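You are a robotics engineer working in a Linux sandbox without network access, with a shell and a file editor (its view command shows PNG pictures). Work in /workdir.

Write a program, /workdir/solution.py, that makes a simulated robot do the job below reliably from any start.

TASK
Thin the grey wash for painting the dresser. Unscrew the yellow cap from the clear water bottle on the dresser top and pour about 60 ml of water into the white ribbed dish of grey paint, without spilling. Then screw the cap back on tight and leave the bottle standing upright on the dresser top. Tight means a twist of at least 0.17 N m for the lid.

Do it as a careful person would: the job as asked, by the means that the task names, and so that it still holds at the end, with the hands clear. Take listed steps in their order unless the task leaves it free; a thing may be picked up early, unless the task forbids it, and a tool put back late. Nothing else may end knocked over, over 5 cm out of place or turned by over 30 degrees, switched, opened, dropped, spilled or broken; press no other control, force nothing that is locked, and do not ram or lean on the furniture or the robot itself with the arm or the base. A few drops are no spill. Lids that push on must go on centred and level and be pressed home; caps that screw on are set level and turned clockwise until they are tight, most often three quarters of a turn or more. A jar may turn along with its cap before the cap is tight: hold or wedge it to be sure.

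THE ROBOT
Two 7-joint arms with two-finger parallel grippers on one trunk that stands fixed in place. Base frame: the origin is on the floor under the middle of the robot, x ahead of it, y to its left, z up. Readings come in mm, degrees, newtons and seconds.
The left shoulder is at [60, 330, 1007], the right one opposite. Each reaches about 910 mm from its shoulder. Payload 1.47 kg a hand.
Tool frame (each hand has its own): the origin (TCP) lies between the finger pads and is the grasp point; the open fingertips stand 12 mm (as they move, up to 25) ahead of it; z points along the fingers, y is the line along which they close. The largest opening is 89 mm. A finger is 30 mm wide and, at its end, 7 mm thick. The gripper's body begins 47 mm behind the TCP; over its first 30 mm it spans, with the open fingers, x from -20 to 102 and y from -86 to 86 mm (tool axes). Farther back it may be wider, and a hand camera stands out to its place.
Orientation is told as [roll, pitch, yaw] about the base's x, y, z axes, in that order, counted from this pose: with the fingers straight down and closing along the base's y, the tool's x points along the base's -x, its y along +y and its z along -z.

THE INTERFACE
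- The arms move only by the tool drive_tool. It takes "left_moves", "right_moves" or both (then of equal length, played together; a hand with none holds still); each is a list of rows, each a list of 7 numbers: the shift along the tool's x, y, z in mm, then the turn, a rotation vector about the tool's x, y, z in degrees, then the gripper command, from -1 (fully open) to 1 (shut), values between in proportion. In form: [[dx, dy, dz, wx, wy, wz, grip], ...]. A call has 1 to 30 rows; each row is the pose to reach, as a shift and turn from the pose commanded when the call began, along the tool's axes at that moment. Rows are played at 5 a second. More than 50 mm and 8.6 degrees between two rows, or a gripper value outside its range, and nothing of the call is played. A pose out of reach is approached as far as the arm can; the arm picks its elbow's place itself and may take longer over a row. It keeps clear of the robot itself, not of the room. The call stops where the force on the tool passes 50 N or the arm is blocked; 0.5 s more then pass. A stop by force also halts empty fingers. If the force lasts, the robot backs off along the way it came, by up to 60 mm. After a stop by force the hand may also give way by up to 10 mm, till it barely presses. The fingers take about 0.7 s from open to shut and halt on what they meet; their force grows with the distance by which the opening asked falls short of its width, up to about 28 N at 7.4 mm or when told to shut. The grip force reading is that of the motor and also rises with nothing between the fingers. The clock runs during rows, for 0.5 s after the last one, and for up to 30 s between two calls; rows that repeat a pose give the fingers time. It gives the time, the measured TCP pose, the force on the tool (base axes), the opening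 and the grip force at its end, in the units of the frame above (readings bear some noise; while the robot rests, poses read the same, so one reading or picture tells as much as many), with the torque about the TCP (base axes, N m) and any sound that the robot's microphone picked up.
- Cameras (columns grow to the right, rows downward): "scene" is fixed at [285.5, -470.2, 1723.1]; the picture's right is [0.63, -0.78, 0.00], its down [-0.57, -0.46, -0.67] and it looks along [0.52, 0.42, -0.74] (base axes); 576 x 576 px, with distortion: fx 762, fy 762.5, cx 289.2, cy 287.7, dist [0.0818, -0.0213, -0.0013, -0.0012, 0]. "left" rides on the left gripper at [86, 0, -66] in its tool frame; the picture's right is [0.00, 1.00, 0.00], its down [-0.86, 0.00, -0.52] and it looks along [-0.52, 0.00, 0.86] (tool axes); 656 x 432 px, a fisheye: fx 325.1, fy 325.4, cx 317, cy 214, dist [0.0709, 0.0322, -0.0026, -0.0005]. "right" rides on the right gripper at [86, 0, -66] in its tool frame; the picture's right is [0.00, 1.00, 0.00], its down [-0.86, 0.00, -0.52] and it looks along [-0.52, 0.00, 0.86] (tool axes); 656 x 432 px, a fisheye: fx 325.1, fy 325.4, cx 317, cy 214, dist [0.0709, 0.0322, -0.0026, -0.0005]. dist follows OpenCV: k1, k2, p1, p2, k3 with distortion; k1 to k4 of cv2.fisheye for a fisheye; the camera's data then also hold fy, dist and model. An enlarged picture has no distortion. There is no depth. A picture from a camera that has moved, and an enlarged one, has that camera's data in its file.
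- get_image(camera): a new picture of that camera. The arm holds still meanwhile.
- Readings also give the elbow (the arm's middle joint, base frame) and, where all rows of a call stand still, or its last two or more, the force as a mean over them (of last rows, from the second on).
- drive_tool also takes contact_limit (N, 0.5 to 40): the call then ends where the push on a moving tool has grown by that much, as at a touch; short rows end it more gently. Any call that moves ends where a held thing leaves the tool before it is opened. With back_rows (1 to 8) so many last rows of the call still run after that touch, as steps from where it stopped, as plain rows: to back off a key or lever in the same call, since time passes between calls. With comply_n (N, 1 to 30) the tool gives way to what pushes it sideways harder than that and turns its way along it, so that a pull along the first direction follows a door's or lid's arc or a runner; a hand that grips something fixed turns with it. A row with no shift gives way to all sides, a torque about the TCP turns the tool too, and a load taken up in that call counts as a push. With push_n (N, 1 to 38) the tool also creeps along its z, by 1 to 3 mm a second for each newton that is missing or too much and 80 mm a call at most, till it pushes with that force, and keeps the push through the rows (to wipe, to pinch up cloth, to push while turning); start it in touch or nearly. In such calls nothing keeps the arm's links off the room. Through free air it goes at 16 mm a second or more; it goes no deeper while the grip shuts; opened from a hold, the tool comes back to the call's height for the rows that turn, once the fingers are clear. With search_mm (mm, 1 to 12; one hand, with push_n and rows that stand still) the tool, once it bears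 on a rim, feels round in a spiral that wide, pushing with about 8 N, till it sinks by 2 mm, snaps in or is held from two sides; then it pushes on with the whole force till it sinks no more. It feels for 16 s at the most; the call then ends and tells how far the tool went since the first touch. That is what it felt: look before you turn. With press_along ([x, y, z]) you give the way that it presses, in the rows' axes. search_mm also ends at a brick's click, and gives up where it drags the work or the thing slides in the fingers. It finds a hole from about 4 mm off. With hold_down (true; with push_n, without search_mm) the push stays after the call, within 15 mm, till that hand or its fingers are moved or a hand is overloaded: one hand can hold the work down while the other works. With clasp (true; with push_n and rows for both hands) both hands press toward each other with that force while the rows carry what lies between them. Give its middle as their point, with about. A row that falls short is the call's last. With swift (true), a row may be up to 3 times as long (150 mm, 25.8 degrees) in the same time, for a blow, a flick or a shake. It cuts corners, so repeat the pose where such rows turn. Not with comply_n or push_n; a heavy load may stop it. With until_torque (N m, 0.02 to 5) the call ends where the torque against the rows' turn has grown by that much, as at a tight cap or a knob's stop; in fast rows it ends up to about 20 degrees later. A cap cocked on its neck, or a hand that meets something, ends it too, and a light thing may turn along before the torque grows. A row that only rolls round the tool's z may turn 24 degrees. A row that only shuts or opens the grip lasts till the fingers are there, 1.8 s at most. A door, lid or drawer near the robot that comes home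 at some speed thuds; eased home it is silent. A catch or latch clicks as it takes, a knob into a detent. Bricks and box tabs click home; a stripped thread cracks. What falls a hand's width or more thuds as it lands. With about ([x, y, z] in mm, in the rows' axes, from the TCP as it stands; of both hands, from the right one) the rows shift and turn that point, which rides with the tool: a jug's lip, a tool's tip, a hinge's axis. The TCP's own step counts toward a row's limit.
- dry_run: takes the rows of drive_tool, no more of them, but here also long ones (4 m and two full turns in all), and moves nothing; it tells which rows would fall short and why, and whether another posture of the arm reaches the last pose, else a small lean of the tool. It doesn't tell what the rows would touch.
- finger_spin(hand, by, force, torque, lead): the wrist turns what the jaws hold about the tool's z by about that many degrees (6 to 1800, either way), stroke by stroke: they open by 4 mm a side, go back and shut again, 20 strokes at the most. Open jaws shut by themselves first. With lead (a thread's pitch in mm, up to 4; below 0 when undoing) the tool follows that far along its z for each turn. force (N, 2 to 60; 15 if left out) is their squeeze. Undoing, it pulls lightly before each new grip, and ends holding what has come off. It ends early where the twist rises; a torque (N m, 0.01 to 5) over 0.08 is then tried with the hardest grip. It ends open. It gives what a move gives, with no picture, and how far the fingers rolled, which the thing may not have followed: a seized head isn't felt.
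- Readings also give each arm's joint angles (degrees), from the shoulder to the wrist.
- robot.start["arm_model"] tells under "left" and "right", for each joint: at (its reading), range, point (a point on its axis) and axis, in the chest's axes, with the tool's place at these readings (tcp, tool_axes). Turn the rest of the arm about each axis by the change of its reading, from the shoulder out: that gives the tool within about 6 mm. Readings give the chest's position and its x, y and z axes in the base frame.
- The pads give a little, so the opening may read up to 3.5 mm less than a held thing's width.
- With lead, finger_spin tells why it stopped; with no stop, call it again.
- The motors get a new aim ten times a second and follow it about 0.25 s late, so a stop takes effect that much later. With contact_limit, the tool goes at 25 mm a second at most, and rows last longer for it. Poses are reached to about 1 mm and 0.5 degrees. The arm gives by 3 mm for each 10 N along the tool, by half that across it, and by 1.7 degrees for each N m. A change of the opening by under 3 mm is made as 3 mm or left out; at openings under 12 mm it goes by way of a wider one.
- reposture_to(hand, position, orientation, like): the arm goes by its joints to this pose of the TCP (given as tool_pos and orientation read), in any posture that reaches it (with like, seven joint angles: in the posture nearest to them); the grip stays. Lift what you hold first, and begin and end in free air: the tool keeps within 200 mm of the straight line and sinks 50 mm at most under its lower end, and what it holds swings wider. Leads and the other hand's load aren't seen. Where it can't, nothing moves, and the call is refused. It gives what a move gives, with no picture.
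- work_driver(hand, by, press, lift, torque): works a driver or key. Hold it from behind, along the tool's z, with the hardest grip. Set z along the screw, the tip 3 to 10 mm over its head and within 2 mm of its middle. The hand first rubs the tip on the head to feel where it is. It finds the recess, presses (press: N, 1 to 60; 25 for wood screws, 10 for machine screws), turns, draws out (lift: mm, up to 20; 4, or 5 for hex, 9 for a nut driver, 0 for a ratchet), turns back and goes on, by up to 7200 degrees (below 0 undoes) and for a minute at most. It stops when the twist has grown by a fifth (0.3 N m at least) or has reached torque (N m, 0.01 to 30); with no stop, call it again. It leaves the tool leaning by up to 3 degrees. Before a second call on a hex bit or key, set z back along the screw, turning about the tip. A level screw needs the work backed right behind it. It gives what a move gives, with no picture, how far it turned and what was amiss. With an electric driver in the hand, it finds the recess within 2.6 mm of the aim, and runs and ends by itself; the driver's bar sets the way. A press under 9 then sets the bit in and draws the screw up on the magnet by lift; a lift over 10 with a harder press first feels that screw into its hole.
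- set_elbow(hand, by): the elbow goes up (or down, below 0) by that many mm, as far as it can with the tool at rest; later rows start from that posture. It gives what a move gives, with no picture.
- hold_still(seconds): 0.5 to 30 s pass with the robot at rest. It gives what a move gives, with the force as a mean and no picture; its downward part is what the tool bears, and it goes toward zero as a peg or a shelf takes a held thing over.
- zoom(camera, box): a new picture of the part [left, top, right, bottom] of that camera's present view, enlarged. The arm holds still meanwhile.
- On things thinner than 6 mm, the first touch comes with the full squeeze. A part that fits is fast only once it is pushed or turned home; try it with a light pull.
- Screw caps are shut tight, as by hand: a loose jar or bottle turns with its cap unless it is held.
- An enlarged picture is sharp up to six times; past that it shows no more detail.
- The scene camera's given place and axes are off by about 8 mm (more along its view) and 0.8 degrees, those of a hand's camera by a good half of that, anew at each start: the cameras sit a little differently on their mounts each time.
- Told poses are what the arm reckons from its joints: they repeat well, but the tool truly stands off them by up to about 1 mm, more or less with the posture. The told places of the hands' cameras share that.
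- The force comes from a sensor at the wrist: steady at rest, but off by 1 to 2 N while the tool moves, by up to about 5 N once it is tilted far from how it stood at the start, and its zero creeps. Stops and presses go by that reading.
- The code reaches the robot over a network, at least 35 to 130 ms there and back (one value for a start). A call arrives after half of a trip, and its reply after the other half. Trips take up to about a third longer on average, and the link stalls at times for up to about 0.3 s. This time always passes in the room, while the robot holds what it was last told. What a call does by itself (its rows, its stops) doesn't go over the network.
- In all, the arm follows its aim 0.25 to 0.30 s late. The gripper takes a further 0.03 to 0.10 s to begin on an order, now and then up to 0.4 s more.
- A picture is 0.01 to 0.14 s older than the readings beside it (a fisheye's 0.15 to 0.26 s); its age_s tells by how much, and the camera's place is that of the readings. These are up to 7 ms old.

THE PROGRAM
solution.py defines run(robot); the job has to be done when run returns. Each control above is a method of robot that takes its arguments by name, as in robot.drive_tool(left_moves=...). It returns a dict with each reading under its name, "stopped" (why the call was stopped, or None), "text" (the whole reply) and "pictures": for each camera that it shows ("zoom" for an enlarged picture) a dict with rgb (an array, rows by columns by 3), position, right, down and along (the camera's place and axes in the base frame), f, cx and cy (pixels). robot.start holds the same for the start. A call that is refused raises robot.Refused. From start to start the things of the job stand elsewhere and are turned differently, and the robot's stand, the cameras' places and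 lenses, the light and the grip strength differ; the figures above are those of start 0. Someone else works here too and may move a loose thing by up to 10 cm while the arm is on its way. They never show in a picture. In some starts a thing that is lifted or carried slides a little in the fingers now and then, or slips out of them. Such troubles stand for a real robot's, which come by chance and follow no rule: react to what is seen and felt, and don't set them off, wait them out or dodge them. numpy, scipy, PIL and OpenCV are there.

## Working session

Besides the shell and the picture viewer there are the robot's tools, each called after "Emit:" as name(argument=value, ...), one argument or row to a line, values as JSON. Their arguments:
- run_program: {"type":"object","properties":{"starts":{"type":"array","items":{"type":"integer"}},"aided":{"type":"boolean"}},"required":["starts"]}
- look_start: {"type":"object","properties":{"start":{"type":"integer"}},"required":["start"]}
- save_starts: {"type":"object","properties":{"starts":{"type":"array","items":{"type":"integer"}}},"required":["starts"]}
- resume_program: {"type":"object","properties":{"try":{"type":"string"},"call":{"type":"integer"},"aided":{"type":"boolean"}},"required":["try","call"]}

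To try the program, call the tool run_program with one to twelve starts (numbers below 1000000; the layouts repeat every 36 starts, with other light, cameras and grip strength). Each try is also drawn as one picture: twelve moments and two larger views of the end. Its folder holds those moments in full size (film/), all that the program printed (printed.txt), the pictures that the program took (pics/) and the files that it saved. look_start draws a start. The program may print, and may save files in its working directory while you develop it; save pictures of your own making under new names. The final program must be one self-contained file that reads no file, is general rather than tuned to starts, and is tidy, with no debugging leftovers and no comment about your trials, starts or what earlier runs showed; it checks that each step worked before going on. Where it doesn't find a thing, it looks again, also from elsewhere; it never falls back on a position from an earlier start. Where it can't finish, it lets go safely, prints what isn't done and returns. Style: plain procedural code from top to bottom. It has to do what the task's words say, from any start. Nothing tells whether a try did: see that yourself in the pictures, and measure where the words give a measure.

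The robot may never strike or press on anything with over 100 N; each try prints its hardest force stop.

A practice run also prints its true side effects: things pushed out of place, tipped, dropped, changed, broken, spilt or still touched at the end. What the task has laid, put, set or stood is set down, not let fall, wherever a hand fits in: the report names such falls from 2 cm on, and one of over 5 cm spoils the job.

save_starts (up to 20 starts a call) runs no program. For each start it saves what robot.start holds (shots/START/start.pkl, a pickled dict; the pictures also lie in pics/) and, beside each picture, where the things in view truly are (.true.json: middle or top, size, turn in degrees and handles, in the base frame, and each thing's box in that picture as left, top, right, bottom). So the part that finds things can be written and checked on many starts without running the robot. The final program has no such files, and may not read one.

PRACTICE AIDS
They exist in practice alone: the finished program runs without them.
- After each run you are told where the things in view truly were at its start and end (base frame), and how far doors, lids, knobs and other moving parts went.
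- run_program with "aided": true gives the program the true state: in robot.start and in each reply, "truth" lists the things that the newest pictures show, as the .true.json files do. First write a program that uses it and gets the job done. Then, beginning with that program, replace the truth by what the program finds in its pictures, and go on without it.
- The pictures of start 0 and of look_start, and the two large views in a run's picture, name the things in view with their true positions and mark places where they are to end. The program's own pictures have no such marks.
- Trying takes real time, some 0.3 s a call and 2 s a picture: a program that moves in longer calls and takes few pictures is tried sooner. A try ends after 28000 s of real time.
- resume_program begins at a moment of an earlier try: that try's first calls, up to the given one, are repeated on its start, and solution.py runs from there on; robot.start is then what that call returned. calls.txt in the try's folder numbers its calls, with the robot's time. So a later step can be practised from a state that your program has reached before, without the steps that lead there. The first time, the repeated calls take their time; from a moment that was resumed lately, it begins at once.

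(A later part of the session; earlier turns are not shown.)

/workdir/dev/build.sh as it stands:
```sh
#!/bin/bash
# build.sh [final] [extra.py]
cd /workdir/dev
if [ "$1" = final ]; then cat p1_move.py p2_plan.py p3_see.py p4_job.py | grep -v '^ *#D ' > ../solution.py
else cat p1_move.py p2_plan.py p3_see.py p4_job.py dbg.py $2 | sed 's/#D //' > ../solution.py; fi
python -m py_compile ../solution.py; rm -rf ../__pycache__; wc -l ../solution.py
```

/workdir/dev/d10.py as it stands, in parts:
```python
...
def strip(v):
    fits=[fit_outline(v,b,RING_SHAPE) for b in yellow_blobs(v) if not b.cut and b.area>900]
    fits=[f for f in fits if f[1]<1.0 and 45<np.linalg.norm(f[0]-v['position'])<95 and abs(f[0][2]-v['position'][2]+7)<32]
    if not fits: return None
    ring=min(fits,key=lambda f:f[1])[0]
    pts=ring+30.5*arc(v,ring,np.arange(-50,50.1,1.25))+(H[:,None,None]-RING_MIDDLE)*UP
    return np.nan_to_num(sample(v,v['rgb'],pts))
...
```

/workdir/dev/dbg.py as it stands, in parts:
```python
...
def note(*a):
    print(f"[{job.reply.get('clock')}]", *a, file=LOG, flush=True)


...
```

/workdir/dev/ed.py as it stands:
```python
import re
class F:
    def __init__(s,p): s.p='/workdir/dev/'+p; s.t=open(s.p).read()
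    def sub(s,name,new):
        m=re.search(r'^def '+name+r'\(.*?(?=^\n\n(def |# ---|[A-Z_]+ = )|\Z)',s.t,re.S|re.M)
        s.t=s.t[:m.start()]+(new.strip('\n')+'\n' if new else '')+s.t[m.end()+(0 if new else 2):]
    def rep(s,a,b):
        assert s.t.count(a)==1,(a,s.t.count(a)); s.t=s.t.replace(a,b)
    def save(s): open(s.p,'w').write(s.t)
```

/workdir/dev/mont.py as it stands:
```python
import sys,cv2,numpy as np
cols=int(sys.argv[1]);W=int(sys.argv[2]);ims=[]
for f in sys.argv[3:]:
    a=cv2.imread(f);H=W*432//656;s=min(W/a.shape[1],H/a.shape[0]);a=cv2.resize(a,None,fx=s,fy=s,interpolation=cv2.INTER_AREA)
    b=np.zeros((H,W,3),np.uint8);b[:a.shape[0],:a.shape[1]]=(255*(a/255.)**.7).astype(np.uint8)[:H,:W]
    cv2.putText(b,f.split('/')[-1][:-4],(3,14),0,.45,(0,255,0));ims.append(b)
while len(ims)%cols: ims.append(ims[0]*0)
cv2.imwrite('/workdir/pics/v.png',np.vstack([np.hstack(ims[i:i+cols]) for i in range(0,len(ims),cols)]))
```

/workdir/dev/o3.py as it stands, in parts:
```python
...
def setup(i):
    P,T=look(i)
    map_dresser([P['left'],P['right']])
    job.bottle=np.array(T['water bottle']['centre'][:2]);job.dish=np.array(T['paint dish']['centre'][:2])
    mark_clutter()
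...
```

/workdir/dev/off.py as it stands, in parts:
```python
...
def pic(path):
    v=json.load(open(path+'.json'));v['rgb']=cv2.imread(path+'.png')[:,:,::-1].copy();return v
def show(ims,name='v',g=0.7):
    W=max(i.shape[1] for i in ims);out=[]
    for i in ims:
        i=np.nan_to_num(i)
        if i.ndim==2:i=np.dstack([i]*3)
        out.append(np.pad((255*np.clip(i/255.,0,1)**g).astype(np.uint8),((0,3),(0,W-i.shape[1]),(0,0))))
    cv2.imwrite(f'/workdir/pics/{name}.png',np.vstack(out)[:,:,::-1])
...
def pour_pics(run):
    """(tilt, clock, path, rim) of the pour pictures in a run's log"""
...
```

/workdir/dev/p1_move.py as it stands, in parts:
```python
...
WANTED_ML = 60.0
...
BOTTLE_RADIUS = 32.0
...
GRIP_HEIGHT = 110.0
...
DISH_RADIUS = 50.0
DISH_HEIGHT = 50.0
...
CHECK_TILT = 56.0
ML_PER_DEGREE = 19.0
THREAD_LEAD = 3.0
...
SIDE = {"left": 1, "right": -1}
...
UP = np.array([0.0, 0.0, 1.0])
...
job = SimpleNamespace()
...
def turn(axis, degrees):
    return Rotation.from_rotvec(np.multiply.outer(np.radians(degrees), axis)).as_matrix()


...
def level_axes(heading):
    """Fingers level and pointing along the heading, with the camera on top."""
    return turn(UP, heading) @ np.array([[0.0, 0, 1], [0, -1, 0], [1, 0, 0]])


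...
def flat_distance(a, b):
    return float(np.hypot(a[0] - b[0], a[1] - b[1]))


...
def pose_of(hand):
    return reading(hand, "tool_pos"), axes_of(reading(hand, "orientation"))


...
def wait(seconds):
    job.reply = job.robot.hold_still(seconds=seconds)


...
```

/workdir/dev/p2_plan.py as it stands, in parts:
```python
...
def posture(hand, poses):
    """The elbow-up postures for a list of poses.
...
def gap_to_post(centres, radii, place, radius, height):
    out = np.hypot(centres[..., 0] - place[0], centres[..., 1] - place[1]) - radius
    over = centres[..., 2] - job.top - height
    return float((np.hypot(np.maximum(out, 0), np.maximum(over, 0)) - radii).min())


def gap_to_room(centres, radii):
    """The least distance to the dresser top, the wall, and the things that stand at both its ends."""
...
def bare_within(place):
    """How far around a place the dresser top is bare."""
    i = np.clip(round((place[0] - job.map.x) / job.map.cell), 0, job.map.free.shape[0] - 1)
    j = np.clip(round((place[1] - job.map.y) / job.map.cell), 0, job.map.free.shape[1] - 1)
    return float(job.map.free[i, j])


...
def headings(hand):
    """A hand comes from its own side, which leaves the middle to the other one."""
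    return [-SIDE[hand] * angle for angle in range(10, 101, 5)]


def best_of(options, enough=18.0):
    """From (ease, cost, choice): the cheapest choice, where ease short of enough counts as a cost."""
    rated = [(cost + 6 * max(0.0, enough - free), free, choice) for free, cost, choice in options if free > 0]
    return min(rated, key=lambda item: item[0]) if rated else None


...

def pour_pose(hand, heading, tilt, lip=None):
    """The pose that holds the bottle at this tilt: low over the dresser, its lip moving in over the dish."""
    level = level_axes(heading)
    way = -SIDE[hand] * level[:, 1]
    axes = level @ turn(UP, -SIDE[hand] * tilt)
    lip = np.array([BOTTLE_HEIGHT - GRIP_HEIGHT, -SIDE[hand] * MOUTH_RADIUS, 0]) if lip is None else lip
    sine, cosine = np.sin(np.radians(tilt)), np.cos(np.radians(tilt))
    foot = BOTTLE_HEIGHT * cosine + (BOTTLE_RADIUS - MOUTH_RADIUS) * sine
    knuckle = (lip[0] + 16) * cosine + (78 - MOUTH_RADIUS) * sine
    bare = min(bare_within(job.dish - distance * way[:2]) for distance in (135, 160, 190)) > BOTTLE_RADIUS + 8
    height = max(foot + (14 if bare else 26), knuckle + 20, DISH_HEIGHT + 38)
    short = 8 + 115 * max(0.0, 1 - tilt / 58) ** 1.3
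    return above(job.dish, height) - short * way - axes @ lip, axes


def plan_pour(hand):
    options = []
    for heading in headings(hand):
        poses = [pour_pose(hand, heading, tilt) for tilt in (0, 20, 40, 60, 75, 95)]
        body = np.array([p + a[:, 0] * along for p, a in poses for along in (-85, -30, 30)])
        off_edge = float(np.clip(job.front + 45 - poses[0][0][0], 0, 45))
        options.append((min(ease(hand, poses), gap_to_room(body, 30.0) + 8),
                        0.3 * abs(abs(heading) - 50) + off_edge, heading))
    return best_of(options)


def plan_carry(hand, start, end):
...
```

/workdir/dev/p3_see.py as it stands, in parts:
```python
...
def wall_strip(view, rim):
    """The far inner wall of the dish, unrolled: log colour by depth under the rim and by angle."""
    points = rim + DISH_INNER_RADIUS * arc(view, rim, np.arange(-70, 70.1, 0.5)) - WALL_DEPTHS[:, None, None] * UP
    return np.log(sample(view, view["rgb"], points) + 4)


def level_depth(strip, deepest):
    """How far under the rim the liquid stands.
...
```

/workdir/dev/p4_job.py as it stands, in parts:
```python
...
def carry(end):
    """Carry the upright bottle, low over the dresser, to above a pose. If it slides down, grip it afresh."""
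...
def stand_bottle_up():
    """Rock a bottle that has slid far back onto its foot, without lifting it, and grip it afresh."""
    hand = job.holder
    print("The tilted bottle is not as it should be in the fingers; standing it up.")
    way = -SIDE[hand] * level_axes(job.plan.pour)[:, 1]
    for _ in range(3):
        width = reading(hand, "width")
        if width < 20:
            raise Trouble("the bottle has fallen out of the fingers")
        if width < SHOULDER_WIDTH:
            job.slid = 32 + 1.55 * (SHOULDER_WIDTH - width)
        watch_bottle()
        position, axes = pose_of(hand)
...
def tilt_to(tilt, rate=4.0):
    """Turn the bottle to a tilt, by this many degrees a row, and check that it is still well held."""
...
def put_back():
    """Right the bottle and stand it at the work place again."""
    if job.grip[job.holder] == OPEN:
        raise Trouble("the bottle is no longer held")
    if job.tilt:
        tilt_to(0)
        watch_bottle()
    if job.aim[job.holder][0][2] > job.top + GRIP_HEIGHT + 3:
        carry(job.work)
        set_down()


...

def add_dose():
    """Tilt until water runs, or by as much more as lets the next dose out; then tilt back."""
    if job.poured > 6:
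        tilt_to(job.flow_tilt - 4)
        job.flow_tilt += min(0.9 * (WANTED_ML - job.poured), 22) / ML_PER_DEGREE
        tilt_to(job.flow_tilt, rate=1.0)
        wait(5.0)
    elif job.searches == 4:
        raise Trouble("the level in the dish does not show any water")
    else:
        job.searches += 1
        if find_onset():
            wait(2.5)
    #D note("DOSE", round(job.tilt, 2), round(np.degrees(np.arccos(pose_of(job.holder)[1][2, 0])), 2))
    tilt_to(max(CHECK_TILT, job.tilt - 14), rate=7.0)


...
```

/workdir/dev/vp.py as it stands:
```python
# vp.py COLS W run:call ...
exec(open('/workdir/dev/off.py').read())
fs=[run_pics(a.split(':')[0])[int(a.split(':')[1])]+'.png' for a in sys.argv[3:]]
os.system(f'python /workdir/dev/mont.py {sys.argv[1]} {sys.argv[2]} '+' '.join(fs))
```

```bash
cd /workdir/dev; cat > e10.py <<'EOF'
from ed import F
f=F('p1_move.py')
f.rep('ML_PER_DEGREE = 19.0','ML_PER_DEGREE = 22.0')
f.save()
f=F('p2_plan.py')
f.rep('''def pour_pose(hand, heading, tilt, lip=None):
    """The pose that holds the bottle at this tilt: low over the dresser, its lip moving in over the dish."""
    level = level_axes(heading)
    way = -SIDE[hand] * level[:, 1]
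    axes = level @ turn(UP, -SIDE[hand] * tilt)
''','''def pour_way(hand, heading):
    """The level direction toward which the bottle tilts."""
    return -SIDE[hand] * level_axes(heading)[:, 1]


def bare_under_foot(hand, heading):
    way = pour_way(hand, heading)[:2]
    return min(bare_within(job.dish - distance * way) for distance in (135, 160, 190)) > BOTTLE_RADIUS + 8


def pour_pose(hand, heading, tilt, lip=None):
    """The pose that holds the bottle at this tilt: low over the dresser, its lip moving in over the dish."""
    axes = level_axes(heading) @ turn(UP, -SIDE[hand] * tilt)
''')
f.rep('''    bare = min(bare_within(job.dish - distance * way[:2]) for distance in (135, 160, 190)) > BOTTLE_RADIUS + 8
    height = max(foot + (14 if bare else 26), knuckle + 20, DISH_HEIGHT + 38)
''','''    height = max(foot + (14 if bare_under_foot(hand, heading) else 26), knuckle + 20, DISH_HEIGHT + 38)
''')
f.rep('short * way - axes @ lip','short * pour_way(hand, heading) - axes @ lip')
f.rep('0.3 * abs(abs(heading) - 50) + off_edge, heading))','0.3 * abs(abs(heading) - 50) + off_edge + 20 * (not bare_under_foot(hand, heading)), heading))')
f.save()
f=F('p4_job.py')
f.rep('way = -SIDE[hand] * level_axes(job.plan.pour)[:, 1]','way = pour_way(hand, job.plan.pour)')
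f.rep('''    if job.aim[job.holder][0][2] > job.top + GRIP_HEIGHT + 3:
        carry(job.work)
''','''    position = job.aim[job.holder][0]
    if position[2] > job.top + GRIP_HEIGHT + 3 or flat_distance(position, job.work[0]) > 30:
        carry(job.work)
''')
f.rep('''def add_dose():''','''def true_tilt():
    return float(np.degrees(np.arccos(pose_of(job.holder)[1][2, 0])))


def creep_to(tilt):
    """Come up to a tilt from below by the hand's readings, since every tenth of a degree counts."""
    tilt_to(tilt - 5)
    tilt_to(tilt - 0.3, rate=1.0)
    while true_tilt() < tilt - 0.07 and job.tilt < tilt + 0.8:
        #D note("   creep", round(job.tilt, 2), round(true_tilt(), 2))
        tilt_to(job.tilt + 0.15)


def add_dose():''')
f.rep('''        tilt_to(job.flow_tilt - 4)
        job.flow_tilt += min(0.9 * (WANTED_ML - job.poured), 22) / ML_PER_DEGREE
        tilt_to(job.flow_tilt, rate=1.0)
        wait(5.0)
''','''        creep_to(job.flow_tilt + min(WANTED_ML - job.poured, 24) / ML_PER_DEGREE)
        wait(5.0)
''')
f.rep('''    #D note("DOSE", round(job.tilt, 2), round(np.degrees(np.arccos(pose_of(job.holder)[1][2, 0])), 2))
''','''    job.flow_tilt = true_tilt()
    #D note("DOSE", round(job.tilt, 2), round(true_tilt(), 2))
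''')
f.save()
EOF
python e10.py; python o3.py | cut -c1-70 | awk '$10<45 || 1' | grep -v " - " | awk '{print $1,$2,$7,$9,$10,$12}' | tr '\n' '|'; ./build.sh dbg
```

```text
0 l -60 [209, 173] 32|1 l -50 [37, 6] 145|2 l -50 [272, 241] 68|3 l -60 [127, 91] 16|4 r 55 [-36, -69] 134|5 l -60 [-28, -64] 180|6 l -50 [-21, -52] 122|7 r 50 [215, 184] 138|8 r 50 [205, 174] 108|9 r 50 [182, 151] 133|10 r 55 [-22, -55] 186|11 l -55 [-8, -41] 165|12 l -50 [-25, -56] 190|13 r 50 [127, 96] 178|14 r 50 [225, 194] 92|15 r 55 [30, -3] 163|16 l -50 [103, 72] 99|17 l -50 [173, 142] 40|19 r 50 [88, 57] 163|20 r 50 [70, 39] 180|22 l -55 [235, 202] 23|23 r 50 [182, 151] 120|24 r 50 [188, 157] 89|25 r 35 [301, 278] 192|26 r 50 [265, 234] 150|28 r 50 [219, 188] 93|29 r 50 [161, 130] 61|30 r 40 [290, 264] 176|31 l -50 [44, 13] 147|32 l -40 [8, -18] 171|33 r 50 [173, 142] 18|34 r 50 [246, 215] 6|35 r 55 [-58, -91] 186|1607 ../solution.py
```

```bash
cd /workdir/dev; cat > o5.py <<'EOF'
exec(open('o3.py').read().split("if __name__")[0])
for i,h in ((7,'right'),(1,'left'),(14,'right'),(4,'right')):
    setup(i)
    for hd in headings(h)[4::3]:
        poses=[pour_pose(h,hd,t) for t in (0,20,40,60,75,95)]
        arm=posture(h,poses);body = np.array([p + a[:, 0] * along for p, a in poses for along in (-85, -30, 30)])
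        print(i,hd,bare_under_foot(h,hd),'margin',round(arm.margin.min()),'room',[round(gap_to_room(c,arm.radii)) for c in arm.centres],'post',round(gap_to_post(arm.centres, arm.radii, job.dish, DISH_RADIUS, DISH_HEIGHT)),'body',round(gap_to_room(body,30.)+8))
EOF
python o5.py
```

```text
7 30 True margin 3 room [62, 69, 62, 25, 22, 27] post 6 body 17
7 45 True margin 3 room [62, 69, 62, 25, 22, 27] post 6 body 17
7 60 True margin 19 room [62, 69, 62, 25, 22, 27] post 6 body 17
7 75 True margin 30 room [62, 69, 62, 25, 22, 27] post 6 body 17
7 90 False margin 39 room [74, 68, 52, 37, 22, 27] post 10 body 29
1 -30 True margin 4 room [63, 69, 62, 25, 22, 27] post 6 body 17
1 -45 True margin 0 room [66, 71, 62, 25, 22, 27] post 6 body 17
1 -60 True margin 15 room [66, 71, 62, 25, 22, 27] post 6 body 17
1 -75 True margin 25 room [63, 69, 62, 25, 22, 27] post 6 body 17
1 -90 True margin 31 room [62, 69, 62, 25, 22, 27] post 6 body 17
14 30 True margin -6 room [62, 69, 62, 25, 22, 27] post 6 body 17
14 45 True margin 10 room [62, 69, 62, 25, 22, 27] post 6 body 17
14 60 True margin 24 room [62, 69, 62, 25, 22, 27] post 6 body 17
14 75 True margin 33 room [62, 69, 62, 25, 22, 27] post 6 body 17
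14 90 True margin 39 room [59, 44, 26, 15, 22, 22] post 6 body 17
4 30 True margin 1 room [93, 91, 62, 26, 26, 36] post 6 body 17
4 45 True margin -4 room [102, 91, 62, 27, 30, 42] post 6 body 22
4 60 True margin 11 room [102, 90, 62, 26, 31, 46] post 6 body 35
4 75 True margin 22 room [94, 90, 62, 25, 28, 45] post 6 body 46
4 90 True margin 28 room [81, 84, 62, 25, 23, 37] post 6 body 50
```

```bash
cd /workdir/dev; cat > e11.py <<'EOF'
from ed import F
f=F('p2_plan.py')
f.sub('ease','''
def ease(hand, poses, mind_dish=True):
    """How freely a hand can hold the bottle at these poses: below zero it cannot."""
    arm = posture(hand, poses)
    if arm.joints[:, 4].min() < 0:
        return -99.0
    gap = gap_to_room(arm.centres, arm.radii)
    if mind_dish:
        gap = min(gap, gap_to_post(arm.centres, arm.radii, job.dish, DISH_RADIUS, DISH_HEIGHT))
    return float(min(arm.margin.min(), gap - 2))
''')
f.sub('plan_pour','''
def plan_pour(hand):
    options = []
    for heading in headings(hand):
        poses = [pour_pose(hand, heading, tilt) for tilt in (0, 20, 40, 60, 75, 95)]
        body = np.array([p + a[:, 0] * along for p, a in poses for along in (-85, -30, 30)])
        off_edge = float(np.clip(job.front + 45 - poses[0][0][0], 0, 45))
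        cost = 0.3 * abs(abs(heading) - 50) + off_edge + 20 * (not bare_under_foot(hand, heading))
        options.append((min(ease(hand, poses, mind_dish=False), gap_to_room(body, 30.0) + 8), cost, heading))
    return best_of(options, enough=9.0)
''')
f.save()
EOF
python e11.py; python o3.py | cut -c1-70 | grep -v " - " | awk '{print $1,$2,$7,$9,$10,$12}' | tr '\n' '|'; ./build.sh dbg
```

```text
0 l -50 [222, 191] 52|1 l -55 [30, -3] 156|2 l -50 [272, 241] 68|3 l -95 [110, 69] 52|4 r 60 [-42, -78] 144|5 l -65 [-33, -71] 187|6 l -70 [-44, -82] 145|7 r 50 [215, 184] 138|8 r 50 [205, 174] 108|9 l -90 [151, 110] 45|10 r 60 [-28, -64] 187|11 l -60 [-14, -50] 179|12 l -75 [-51, -91] 190|13 r 50 [127, 96] 178|14 r 50 [225, 194] 92|15 r 60 [24, -12] 165|16 l -50 [103, 72] 99|17 l -55 [166, 133] 60|19 r 50 [88, 57] 163|20 r 55 [63, 30] 180|22 r 50 [242, 211] 133|23 r 50 [182, 151] 120|24 r 50 [188, 157] 89|25 r 30 [311, 290] 190|26 r 50 [265, 234] 150|28 r 50 [219, 188] 93|29 r 50 [161, 130] 61|30 r 35 [299, 276] 170|31 l -55 [37, 4] 161|32 l -70 [-32, -70] 191|33 r 70 [150, 112] 43|34 r 65 [228, 190] 40|35 l -70 [-74, -112] 176|1608 ../solution.py
```

Emit:
run_program(
  starts=[75,78,81,84,94,104,105,106,107,102,79,97],
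  aided=true,
)

```text
start 75: the program ran to its end; ended at 334 s after 240 calls; force stops 0; side effects: none; picture: runs/026_start75/film.png
truly, at the start (base frame, mm): water bottle middle [713.0, -70.0, 964.0], turned 89.0 degrees; paint dish middle [703.0, -217.0, 888.0], turned -6.0 degrees; lid middle [713.0, -70.0, 1063.0], turned 89.0 degrees
truly, at the end (base frame, mm): water bottle middle [578.0, -202.0, 964.0], turned 73.0 degrees; paint dish middle [703.0, -217.0, 888.0], turned -6.0 degrees; lid middle [578.0, -202.0, 1063.0], turned 79.0 degrees; paint brush middle [509.0, -350.0, 871.0], turned -90.0 degrees
truly, parts that move: long drawer slides from 0 (shut) to 300 (open) mm: 0 at the start, 0 to 0 on the way, 0 at the end; keepsake box lid turns from 0 (shut) to 100 (open) degrees: -0 at the start, -0 to -0 on the way, -0 at the end
Poured about 61 ml.
The cap is on and tight.

start 78: the program ran to its end; ended at 359 s after 263 calls; force stops 0; side effects: none; picture: runs/026_start78/film.png
truly, at the start (base frame, mm): water bottle middle [588.0, 388.0, 964.0], turned -88.0 degrees; paint dish middle [538.0, 151.0, 888.0], turned 38.0 degrees; lid middle [588.0, 388.0, 1063.0], turned -88.0 degrees; dinner candle middle [743.0, 616.0, 1089.0], turned -90.0 degrees; dinner candle middle [790.0, 484.0, 1089.0], turned -90.0 degrees; wooden candle block middle [767.0, 550.0, 948.0], turned -71.0 degrees
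truly, at the end (base frame, mm): water bottle middle [538.0, -5.0, 964.0], turned -105.0 degrees; paint dish middle [538.0, 151.0, 888.0], turned 38.0 degrees; lid middle [538.0, -5.0, 1063.0], turned -95.0 degrees; paint brush middle [610.0, -122.0, 871.0], turned -90.0 degrees
truly, parts that move: lamp knob turns from 0 (shut) to 90 (open) degrees: 0 at the start, 0 to 0 on the way, 0 at the end; left small drawer slides from 0 (shut) to 300 (open) mm: 0 at the start, 0 to 0 on the way, 0 at the end; long drawer slides from 0 (shut) to 300 (open) mm: 0 at the start, 0 to 0 on the way, 0 at the end; keepsake box lid turns from 0 (shut) to 100 (open) degrees: -0 at the start, -0 to -0 on the way, -0 at the end
Poured about 73 ml.
The cap is on and tight.
Not done: about 73 ml went into the dish, not 60 ml.

start 81: the program ran to its end; ended at 368 s after 289 calls; force stops 0; side effects: none; picture: runs/026_start81/film.png
truly, at the start (base frame, mm): water bottle middle [704.0, 145.0, 964.0], turned 136.0 degrees; paint dish middle [741.0, -228.0, 888.0], turned 40.0 degrees; lid middle [704.0, 145.0, 1063.0], turned 136.0 degrees
truly, at the end (base frame, mm): water bottle middle [615.0, -203.0, 964.0], turned 124.0 degrees; paint dish middle [741.0, -228.0, 888.0], turned 40.0 degrees; lid middle [615.0, -203.0, 1063.0], turned 125.0 degrees
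truly, parts that move: long drawer slides from 0 (shut) to 300 (open) mm: 0 at the start, 0 to 0 on the way, 0 at the end; keepsake box lid turns from 0 (shut) to 100 (open) degrees: -0 at the start, -0 to -0 on the way, -0 at the end; kettle switch turns from 0 (shut) to 14 (open) degrees: 0 at the start, 0 to 0 on the way, 0 at the end; kettle lid turns from 0 (shut) to 82 (open) degrees: -0 at the start, -0 to -0 on the way, -0 at the end
The bottle has slid in the fingers.
Poured about 69 ml.
The cap is on and tight.

start 84: the program ran to its end; ended at 367 s after 273 calls; force stops 0; side effects: none; picture: runs/026_start84/film.png
truly, at the start (base frame, mm): water bottle middle [734.0, -7.0, 964.0], turned -135.0 degrees; paint dish middle [534.0, 150.0, 888.0], turned 135.0 degrees; lid middle [734.0, -7.0, 1063.0], turned -135.0 degrees
truly, at the end (base frame, mm): water bottle middle [534.0, -5.0, 964.0], turned -135.0 degrees; paint dish middle [534.0, 150.0, 888.0], turned 135.0 degrees; lid middle [534.0, -5.0, 1066.0], turned 136.0 degrees; paint brush middle [610.0, -248.0, 871.0], turned -90.0 degrees
truly, parts that move: long drawer slides from 0 (shut) to 300 (open) mm: 0 at the start, 0 to 0 on the way, 0 at the end; keepsake box lid turns from 0 (shut) to 100 (open) degrees: -0 at the start, -0 to -0 on the way, -0 at the end
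Poured about 60 ml.
Trouble with screwing the cap on: the neck of the bottle is not to be seen.
Not done: the cap is not screwed on tight.

start 94: the program ran to its end; ended at 363 s after 256 calls; force stops 0; side effects: none; picture: runs/026_start94/film.png
truly, at the start (base frame, mm): water bottle middle [842.0, 47.0, 964.0], turned 94.0 degrees; paint dish middle [809.0, -186.0, 888.0], turned -133.0 degrees
truly, at the end (base frame, mm): water bottle middle [571.0, 41.0, 964.0], turned 115.0 degrees; paint dish middle [809.0, -186.0, 888.0], turned -133.0 degrees; lid middle [571.0, 41.0, 1063.0], turned 120.0 degrees; paint brush middle [610.0, -310.0, 871.0], turned -90.0 degrees
truly, parts that move: keepsake box lid turns from 0 (shut) to 100 (open) degrees: -0 at the start, -0 to -0 on the way, -0 at the end; long drawer slides from 0 (shut) to 300 (open) mm: 0 at the start, 0 to 0 on the way, 0 at the end
Poured about 60 ml.
The cap is on and tight.

start 104: the program ran to its end; ended at 349 s after 256 calls; force stops 0; side effects: none; picture: runs/026_start104/film.png
truly, at the start (base frame, mm): water bottle middle [555.0, 334.0, 964.0], turned 4.0 degrees; paint dish middle [550.0, 196.0, 888.0], turned 5.0 degrees; lid middle [555.0, 334.0, 1063.0], turned 4.0 degrees
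truly, at the end (base frame, mm): water bottle middle [545.0, 15.0, 964.0], turned -15.0 degrees; paint dish middle [550.0, 196.0, 888.0], turned 5.0 degrees; lid middle [545.0, 15.0, 1063.0], turned -5.0 degrees; paint brush middle [610.0, -115.0, 871.0], turned -90.0 degrees
truly, parts that move: left small drawer slides from 0 (shut) to 300 (open) mm: 0 at the start, 0 to 0 on the way, 0 at the end; long drawer slides from 0 (shut) to 300 (open) mm: 0 at the start, 0 to 0 on the way, 0 at the end
The bottle has slid in the fingers.
Poured about 59 ml.
The cap is on and tight.

start 105: the program ran to its end; ended at 341 s after 230 calls; force stops 0; side effects: none; picture: runs/026_start105/film.png
truly, at the start (base frame, mm): water bottle middle [659.0, -173.0, 964.0], turned 147.0 degrees; paint dish middle [788.0, -275.0, 888.0], turned -24.0 degrees; lid middle [659.0, -173.0, 1063.0], turned 147.0 degrees
truly, at the end (base frame, mm): water bottle middle [581.0, 42.0, 964.0], turned 168.0 degrees; paint dish middle [788.0, -275.0, 888.0], turned -24.0 degrees; lid middle [581.0, 42.0, 1063.0], turned 173.0 degrees
truly, parts that move: keepsake box lid turns from 0 (shut) to 100 (open) degrees: -0 at the start, -0 to -0 on the way, -0 at the end; long drawer slides from 0 (shut) to 300 (open) mm: 0 at the start, 0 to 0 on the way, 0 at the end
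Poured about 58 ml.
The cap is on and tight.

start 106: the program ran to its end; ended at 313 s after 244 calls; force stops 0; side effects: none; picture: runs/026_start106/film.png
truly, at the start (base frame, mm): water bottle middle [598.0, 130.0, 964.0], turned -51.0 degrees; paint dish middle [761.0, 22.0, 888.0], turned 44.0 degrees; lid middle [598.0, 130.0, 1063.0], turned -51.0 degrees; paint brush middle [560.0, -130.0, 871.0], turned -90.0 degrees
truly, at the end (base frame, mm): water bottle middle [599.0, 132.0, 964.0], turned -49.0 degrees; paint dish middle [761.0, 22.0, 888.0], turned 44.0 degrees; lid middle [599.0, 132.0, 1063.0], turned -59.0 degrees; paint brush middle [560.0, -130.0, 871.0], turned -90.0 degrees
truly, parts that move: long drawer slides from 0 (shut) to 300 (open) mm: 0 at the start, 0 to 0 on the way, 0 at the end; keepsake box lid turns from 0 (shut) to 100 (open) degrees: -0 at the start, -0 to -0 on the way, -0 at the end
Poured about 61 ml.
The cap is on and tight.

start 107: the program ran to its end; ended at 532 s after 423 calls; force stops 0; side effects: none; picture: runs/026_start107/film.png
truly, at the start (base frame, mm): water bottle middle [817.0, -118.0, 964.0], turned -8.0 degrees; paint dish middle [512.0, -83.0, 888.0], turned -95.0 degrees
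truly, at the end (base frame, mm): water bottle middle [583.0, 48.0, 964.0], turned 54.0 degrees; paint dish middle [512.0, -83.0, 888.0], turned -95.0 degrees; lid middle [583.0, 48.0, 1063.0], turned 57.0 degrees
truly, parts that move: keepsake box lid turns from 0 (shut) to 100 (open) degrees: -0 at the start, -0 to -0 on the way, -0 at the end; long drawer slides from 0 (shut) to 300 (open) mm: 0 at the start, 0 to 0 on the way, 0 at the end
The bottle has slid in the fingers.
The bottle has slid in the fingers.
The bottle has slid in the fingers.
The tilted bottle is not as it should be in the fingers; standing it up.
The bottle has slid in the fingers.
The bottle has slid in the fingers.
The bottle has slid in the fingers.
The bottle has slid in the fingers.
Poured about 62 ml.
The cap is on and tight.

start 102: the program ran to its end; ended at 283 s after 213 calls; force stops 0; side effects: none; picture: runs/026_start102/film.png
truly, at the start (base frame, mm): water bottle middle [552.0, 166.0, 964.0], turned -160.0 degrees; paint dish middle [840.0, -208.0, 888.0], turned -109.0 degrees; lid middle [552.0, 166.0, 1063.0], turned -160.0 degrees
truly, at the end (base frame, mm): water bottle middle [551.0, 169.0, 964.0], turned -157.0 degrees; paint dish middle [840.0, -208.0, 888.0], turned -109.0 degrees; lid middle [551.0, 169.0, 1063.0], turned -153.0 degrees
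truly, parts that move: long drawer slides from 0 (shut) to 300 (open) mm: 0 at the start, 0 to 0 on the way, 0 at the end; keepsake box lid turns from 0 (shut) to 100 (open) degrees: -0 at the start, -0 to -0 on the way, -0 at the end
Poured about 64 ml.
The cap is on and tight.

start 79: the program ran to its end; ended at 358 s after 271 calls; force stops 0; side effects: none; picture: runs/026_start79/film.png
truly, at the start (base frame, mm): water bottle middle [504.0, 386.0, 964.0], turned 177.0 degrees; paint dish middle [722.0, 16.0, 888.0], turned 69.0 degrees; lid middle [504.0, 386.0, 1063.0], turned 177.0 degrees; dinner candle middle [740.0, 534.0, 1089.0], turned -90.0 degrees; paint brush middle [560.0, -125.0, 871.0], turned -90.0 degrees; dinner candle middle [693.0, 666.0, 1089.0], turned -90.0 degrees
truly, at the end (base frame, mm): water bottle middle [612.0, 125.0, 964.0], turned 175.0 degrees; paint dish middle [722.0, 16.0, 888.0], turned 69.0 degrees; lid middle [612.0, 125.0, 1063.0], turned 169.0 degrees; paint brush middle [560.0, -125.0, 871.0], turned -90.0 degrees
truly, parts that move: long drawer slides from 0 (shut) to 300 (open) mm: 0 at the start, 0 to 0 on the way, 0 at the end; left small drawer slides from 0 (shut) to 300 (open) mm: 0 at the start, 0 to 0 on the way, 0 at the end; keepsake box lid turns from 0 (shut) to 100 (open) degrees: -0 at the start, -0 to -0 on the way, -0 at the end
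Poured about 73 ml.
The cap is on and tight.
Not done: about 73 ml went into the dish, not 60 ml.

start 97: the program ran to its end; ended at 307 s after 227 calls; force stops 0; side effects: none; picture: runs/026_start97/film.png
truly, at the start (base frame, mm): water bottle middle [554.0, 47.0, 964.0], turned 86.0 degrees; paint dish middle [886.0, -238.0, 888.0], turned -9.0 degrees; lid middle [554.0, 47.0, 1063.0], turned 86.0 degrees
truly, at the end (base frame, mm): water bottle middle [553.0, 47.0, 964.0], turned 81.0 degrees; paint dish middle [886.0, -238.0, 888.0], turned -9.0 degrees; lid middle [553.0, 47.0, 1063.0], turned 86.0 degrees
truly, parts that move: long drawer slides from 0 (shut) to 300 (open) mm: 0 at the start, 0 to 0 on the way, 0 at the end; keepsake box lid turns from 0 (shut) to 100 (open) degrees: -0 at the start, -0 to -0 on the way, -0 at the end
Poured about 70 ml.
The cap is on and tight.
```

```bash
cd /workdir/dev; cat > d11.py <<'EOF'
import sys,glob,re
for d in sorted(glob.glob(f'/workdir/runs/{sys.argv[1]}*')):
    out=[];c=0
    for l in open(d+'/log.txt'):
        if 'creep' in l: c+=1
        if m:=re.search(r'DOSE (\S+) (\S+)',l): out.append(f'{m[1]}/{m[2]}'+'+'*c);c=0
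        if (m:=re.search(r'POURED (\S+)',l)) and out: out.append(f'<{m[1]}>')
        if out and ('SLID' in l) and 'lid [' not in l: out.append(re.sub(r' +',' ',l.strip())[:100].replace('drive_tool water bottle',''))
        if 'cap slide' in l: break
    print(d.split('start')[-1],*out)
EOF
python d11.py 026; python lg.py 026_start107 | cut -c1-150 | head -48; python lg.py 026_start84 | cut -c1-200 | tail -12; grep -A3 "cap slide" ../runs/026_start84/log.txt | head -3 >/dev/null; awk '/cap slide/{p=1} p' ../runs/026_start84/log.txt | grep "yellow\|pic" | head -12 | cut -c1-200
```

```text
102 82.0/82.3 <31.1> 83.39/83.8++ <64.0>
104 81.5/81.5 <23.5> 82.74/82.8+++ [223.2] TRUE SLIDE 187  [-14.5 0.3 -1.8 0. ] -> [-17.3 1.1 -2.8 0. ] w 58.7 z [228.1] SLID [ -8.7 1.3 -12.2] <49.9> [228.1] TRUE SLIDE 190  [-17.3 1.1 -2.8 0. ] -> [-21.3 0.9 -3.8 -0.3] w 58.7  83.11/83.2+ [244.1] SLID [-12.9 1.1 -16.3] <53.3> 83.5/83.6++ <58.6> [260.9] TRUE SLIDE 207  [-21.3 0.9 -3.8 -0.3] -> [-20.8 0.6 -4. 6. ] w 58.7 z [266.5] TRUE SLIDE 211  [-20.8 0.6 -4. 6. ] -> [-25. 0.1 -4.3 6. ] w 58.7 z 1
105 78.0/78.0 <11.0> 79.24/79.3+++ <32.4> 80.69/80.4++++ <51.0> 80.96/81.0+++ <57.9>
106 84.5/84.3 <23.5> 85.54/85.9+++ <54.0> 86.17/86.2++ <60.7>
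107 82.5/82.4 <13.4> [245.0] TRUE SLIDE 226  [-21.4 0.3 2.6 0. ] -> [-25.2 -0. 0.3 -0.5] w 58.8 z  83.79/83.9++++ [258.1] TRUE SLIDE 234  [-25.2 -0. 0.3 -0.5] -> [-31.1 0.6 -1.2 -1. ] w 58.8  [263.3] SLID [-24.5 -0.7 -17. ] <32.9> [263.3] TRUE SLIDE 239  [-31.1 0.6 -1.2 -1. ] -> [-31.4 0.5 -1.1 -49. ] w 58. [268.1] TRUE SLIDE 242  [-31.4 0.5 -1.1 -49. ] -> [-31.9 -0. -1.5 7. ] w 58.8 [305.9] TRUE SLIDE 267  [-9.5 -0.2 3.6 0. ] -> [-23.7 0.3 5. 0. ] w 61.2 z 12 [325.0] TRUE SLIDE 283  [-7.9 -0.3 3.4 1. ] -> [-24.3 -0.3 7.7 0. ] w 59.2 z  [342.7] TRUE SLIDE 299  [-8.4 -0.3 4. 0. ] -> [-24.6 0.2 7.6 1. ] w 59.2 z 12 [360.4] TRUE SLIDE 315  [-9.3 -0.3 3.6 0. ] -> [-25.3 -0.3 7.3 0. ] w 59.2 z  [387.4] TRUE SLIDE 338  [-8.2 -0. 3.1 0. ] -> [-13.7 -0.3 2.5 0. ] w 58.8 z 1 [390.6] SLID [-4.6 0.2 -5.5] <34.2> 85.44/85.2+++++ [409.2] TRUE SLIDE 352  [-13.7 -0.3 2.5 0. ] -> [-16.4 0.3 1.8 0. ] w 58.8 z  [414.1] SLID [ -9.7 0.6 -10.5] <62.4> [414.1] TRUE SLIDE 355  [-16.4 0.3 1.8 0. ] -> [-18.1 -0.6 0.8 4. ] w 58.8 z  [419.6] TRUE SLIDE 359  [-18.1 -0.6 0.8 4. ] -> [-21.3 -0.3 0.7 4. ] w 58.8 z
75 79.5/79.3 [187.9] SLID [-0.4 0.8 -0.4] <12.3> 80.69/80.4++++ <40.1> 81.61/81.3++++ <56.8> 81.6/81.5+++ <60.8>
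78 84.0/84.2 <30.7> 85.14/85.4+ <47.4> [224.6] TRUE SLIDE 188 hold_still water bottle [-8.4 0.3 3.1 0. ] -> [-9.2 -0.4 0.8 -0.1] w 59.2 z 9 86.12/86.4+++ <72.6> [236.3] TRUE SLIDE 193  [-9.2 -0.4 0.8 -0.1] -> [-13.8 0. 0.6 2. ] w 58.9 z 1 [239.8] SLID [-5.8 -0.3 -7.4]
79 84.0/84.0 <8.7> 85.24/85.5+++ <39.3> 86.14/86.4 <53.4> 86.85/87.1+++ <73.4> [238.8] TRUE SLIDE 203  [-8.4 0.3 2.8 0. ] -> [-10.7 0.2 2. 1. ] w 58.9 z 126
81 84.5/84.3 <20.7> 85.54/85.5+++ <46.2> 86.28/86.2+++ <55.5> 86.56/86.7+++ <68.7>
84 80.0/79.8 <3.9> 80.3/80.1 <6.3> 81.34/81.2+++ <32.4> 82.59/82.5++++ <59.9> [266.1] TRUE SLIDE 211  [-9.4 -0.1 1.8 0. ] -> [-11.8 -0.3 1.2 1. ] w 58.9 z 
94 78.5/78.7 <2.0> 79.2/79.2 <13.7> 80.29/80.2++ <31.6> 81.44/81.4+++ <56.7> 81.55/81.6++ <60.2>
97 81.5/81.5 <18.9> 82.59/82.8++ <42.4> 83.45/83.6+ <55.4> 83.96/84.0+++ <70.0>
== 026_start107
[1.2] plan right 468.0 [ 819.8 -124.6] [517.9 -91.6] (cost=248.21, grasp=35, pour=55, place=([583.,  40.]), heading=100)
[22.2] mount 22 [   0.3    7.5   -4.4  817.7 -119.2]
[30.3]   first grip [-8.4 -0.2  2.1  0. ]
[34.8]   TRUE SLIDE 36 drive_tool water bottle [-8.5 -0.   2.   0. ] -> [-25.   -0.1   5.8   1. ] w 59.2 z 127
[37.7]   carried False -2.4 False 59.2
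[38.9] down at 16.89 59.2
[106.4] cap top 230.8
[141.1]   TRUE SLIDE 100 drive_tool water bottle [-8.  -0.1  2.9  0. ] -> [-24.1  -0.2   4.5   1. ] w 59.2 z 126
[143.9]   carried False -2.26 False 59.2
[145.0] down at 16.10 59.2
[161.1]   TRUE SLIDE 118 drive_tool water bottle [-8.3 -0.1  3.3  0. ] -> [-23.7  -0.2   7.7   1. ] w 61.2 z 126
[164.0]   carried True 3.29 False 59.2
[165.0] down at 15.60 59.2
[180.7]   TRUE SLIDE 136 drive_tool water bottle [-8.6 -0.4  3.9  0. ] -> [-20.7  -0.1   3.1   3. ] w 58.8 z 125
[188.5]   carried True 3.21 True 58.8
[193.1] SLID [-13.1   0.3  -6.6]
[193.1]   TRUE SLIDE 145 drive_tool water bottle [-20.7  -0.1   3.1   3. ] -> [-21.4   0.3   2.6   0. ] w 58.8 z 126
    56.0:31.8s 66.0:31.6s .. 81.5:30.4s 82.0:30.7s 82.5:29.4s 82.5:29.1
[239.0] DOSE 82.5 82.4
    56.0:29.6s
[245.0] POURED 13.4 at 82.4
[245.0]   TRUE SLIDE 226 drive_tool water bottle [-21.4   0.3   2.6   0. ] -> [-25.2  -0.    0.3  -0.5] w 58.8 z 102
[248.4]    creep 83.19 83.3
[249.2]    creep 83.34 83.3
[249.9]    creep 83.49 83.3
[250.7]    creep 83.64 83.3
[257.0] DOSE 83.79 83.9
[258.1]   TRUE SLIDE 234 drive_tool water bottle [-25.2  -0.    0.3  -0.5] -> [-31.1   0.6  -1.2  -1. ] w 58.8 z 112
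[263.3] SLID [-24.5  -0.7 -17. ]
    56.0:26.4s
[263.3] POURED 32.9 at 83.9
[263.3] standing up 58.8 24.50 [ 68.2  11.7 -13.2] [-0.5 55.4] w58.8
[263.3]   TRUE SLIDE 239 drive_tool water bottle [-31.1   0.6  -1.2  -1. ] -> [-31.4   0.5  -1.1 -49. ] w 58.8 z 137
[268.1] standing up 58.8 24.50 [ 68.2  11.7 -13.2] [-0.5 -0. ] w58.8
[268.1]   TRUE SLIDE 242 drive_tool water bottle [-31.4   0.5  -1.1 -49. ] -> [-31.9  -0.   -1.5   7. ] w 58.8 z 214
[288.6] down at 24.89 58.8
[289.6] down at 24.79 58.8
[305.9]   TRUE SLIDE 267 drive_tool water bottle [-9.5 -0.2  3.6  0. ] -> [-23.7   0.3   5.    0. ] w 61.2 z 126
[310.5]   carried True 3.06 False 59.2
[311.5] down at 15.60 59.2
[325.0]   TRUE SLIDE 283 drive_tool water bottle [-7.9 -0.3  3.4  1. ] -> [-24.3  -0.3   7.7   0. ] w 59.2 z 126
[327.7]   carried False -2.41 False 59.2
[328.7] down at 16.10 59.2
[342.7]   TRUE SLIDE 299 drive_tool water bottle [-8.4 -0.3  4.   0. ] -> [-24.6   0.2   7.6   1. ] w 59.2 z 127
[345.4]   carried False -2.36 False 59.2
[346.4] down at 16.0 59.2
[360.4]   TRUE SLIDE 315 drive_tool water bottle [-9.3 -0.3  3.6  0. ] -> [-25.3  -0.3   7.3   0. ] w 59.2 z 126
[260.0] POURED 59.9 at 82.5
[266.1]   TRUE SLIDE 211 drive_tool water bottle [-9.4 -0.1  1.8  0. ] -> [-11.8  -0.3   1.2   1. ] w 58.9 z 129
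[276.9] down at 3.20 58.9
[278.0] down at 3.20 58.9
[296.5]   TRUE SLIDE 231 drive_tool lid [ 1.  -1.   3.4  0. ] -> [0.2 1.  0.2 0. ] w 30.8 z 254
[306.8]   TRUE SLIDE 237 drive_tool lid [0.2 1.  0.2 0. ] -> [-0.6 -1.3  0.1  0. ] w 30.8 z 227
[312.8] cap slide -1.83 touch [-0.4 -1.1  3.2] [-0.1 -0.6  1. ]
[312.8]   STOP 241 drive_tool stopped in row 2 (right hand): it sank and bears again, or is held from two sides; the commanded pose is now t
[316.1]    searched [ 0.3 -0.5 -3.4] 30.8 the right tool went since the first touch: [0.8, -0.1, -6.3] | stopped in row 2 (right hand): it sank and bears again, o
[351.2] NOT DONE screwing the cap on the neck of the bottle is not to be seen
[351.2] left p[533.8  -3.5 972.6] o[-172.2   89.9  -52.2] F[-0.1, -0.3, -0.1] T[-0.08, -0.01, 0.02] w58.9 q[  14   10    8  137  137   64 -159]
[351.2] right p[ 534.5   -2.8 1130.6] o[0.1 0.  4.6] F[-0.2, -0.2, 0.4] T[0.05, -0.04, -0.01] w50.0 q[  17   28   29   56  -13  100 -144]
   pic 247 right water b [534.0, -5.0, 964.0] t0 lid [534.0, -5.0, 1066.0] t0 paint d [534.0, 150.0, 888.0] t0
[327.2] yellow [(array([-4.7, -3.9,  0. ]), 2.48)]
   pic 251 right water b [534.0, -5.0, 964.0] t0 lid [534.0, -5.0, 1066.0] t0 paint d [534.0, 150.0, 888.0] t0
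[335.2] yellow [(array([ 2.7, -0.3,  0. ]), 2.47)]
   pic 255 right water b [535.0, -5.0, 964.0] t0 lid [535.0, -5.0, 1066.0] t0 paint d [534.0, 150.0, 888.0] t0
[343.2] yellow [(array([-3.8, -3.4,  0. ]), 2.24)]
   pic 259 right water b [534.0, -5.0, 964.0] t0 lid [535.0, -5.0, 1066.0] t0 paint d [534.0, 150.0, 888.0] t0
[351.2] yellow [(array([ 1.8, -0.7,  0. ]), 2.24)]
   pic 260 left water b [534.0, -5.0, 964.0] t0 lid [535.0, -5.0, 1066.0] t0 paint d [534.0, 150.0, 888.0] t0
   pic 261 right water b [534.0, -5.0, 964.0] t0 lid [535.0, -5.0, 1066.0] t0 paint d [534.0, 150.0, 888.0] t0
   pic 262 scene water b [534.0, -5.0, 964.0] t0 lid [535.0, -5.0, 1066.0] t0 paint d [534.0, 150.0, 888.0] t0
   pic 269 left water b [534.0, -5.0, 964.0] t0 lid [534.0, -5.0, 1066.0] t0 paint d [534.0, 150.0, 888.0] t0
```

```bash
cd /workdir/dev; python d10.py 026; cp ../pics/v.png ../pics/w.png; python vp.py 2 656 026_start84:247 026_start84:251
```

```text
(no output)
```

View /workdir/pics/w.png

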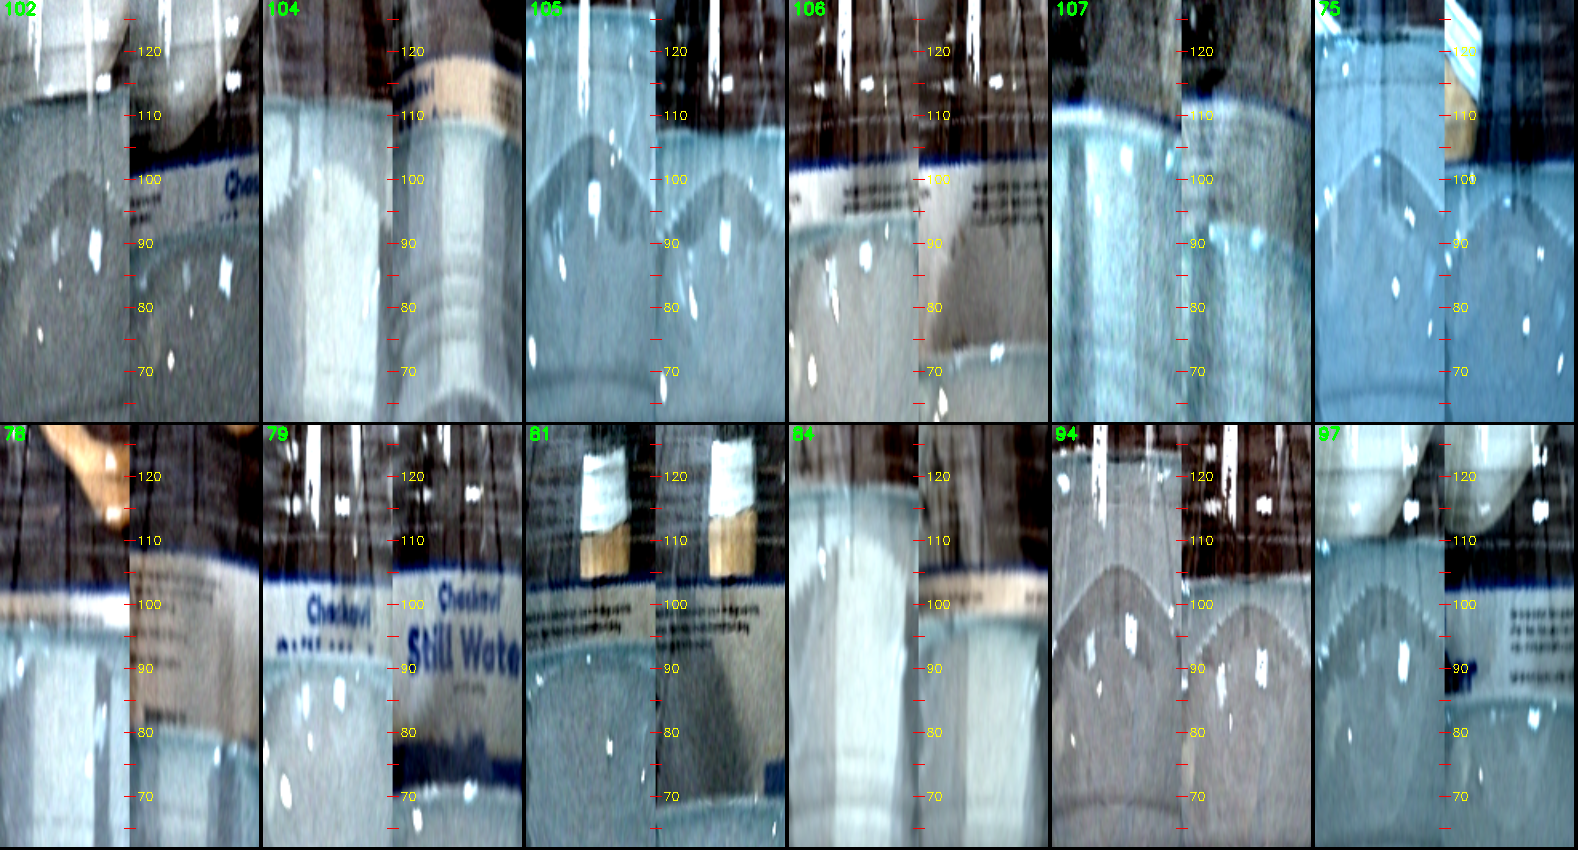

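View /workdir/pics/v.png

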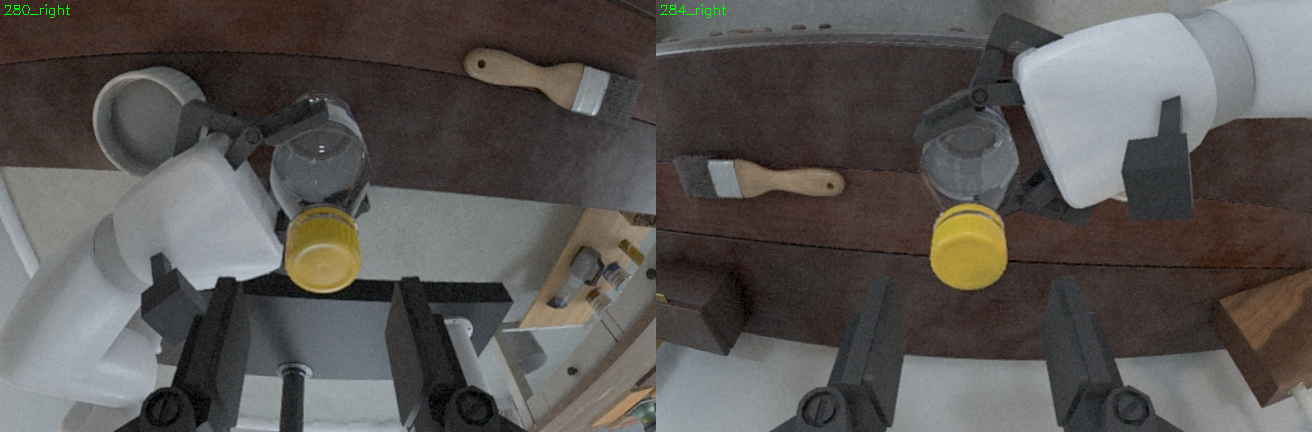

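```bash
cd /workdir/dev; cat > d12.py <<'EOF'
exec(open('off.py').read())
rows=[]
for run in sys.argv[1:]:
    ims=[]
    for t,c,f,rim in pour_pics(run):
        if t!=56: continue
        s=wall_strip(pic(f),rim);d=level_depth(s,37.)
        im=np.nan_to_num(np.exp(s));lo,hi=np.percentile(im[30:150],[2,99]);im=np.clip((im-lo*.8)/(hi-lo*.8)*255,0,255)
        y=int(round((d-8)/.2));im[y,:14]=[255,0,0];im[y,-14:]=[255,0,0]
        cv2.putText(im,f"{run[-3:]} {d:.1f} e{job.strength[0]:.1f} l{job.strength[1]:.1f} {job.strength[2]:.2f}",(2,12),0,.42,(255,255,0))
        ims.append(np.pad(im,((0,0),(0,3),(0,0))))
    rows.append(np.hstack(ims[:5]))
show(rows,g=1)
EOF
python d12.py 026_start79 026_start78 026_start97 026_start81 026_start94 026_start105
```

```text
(no output)
```

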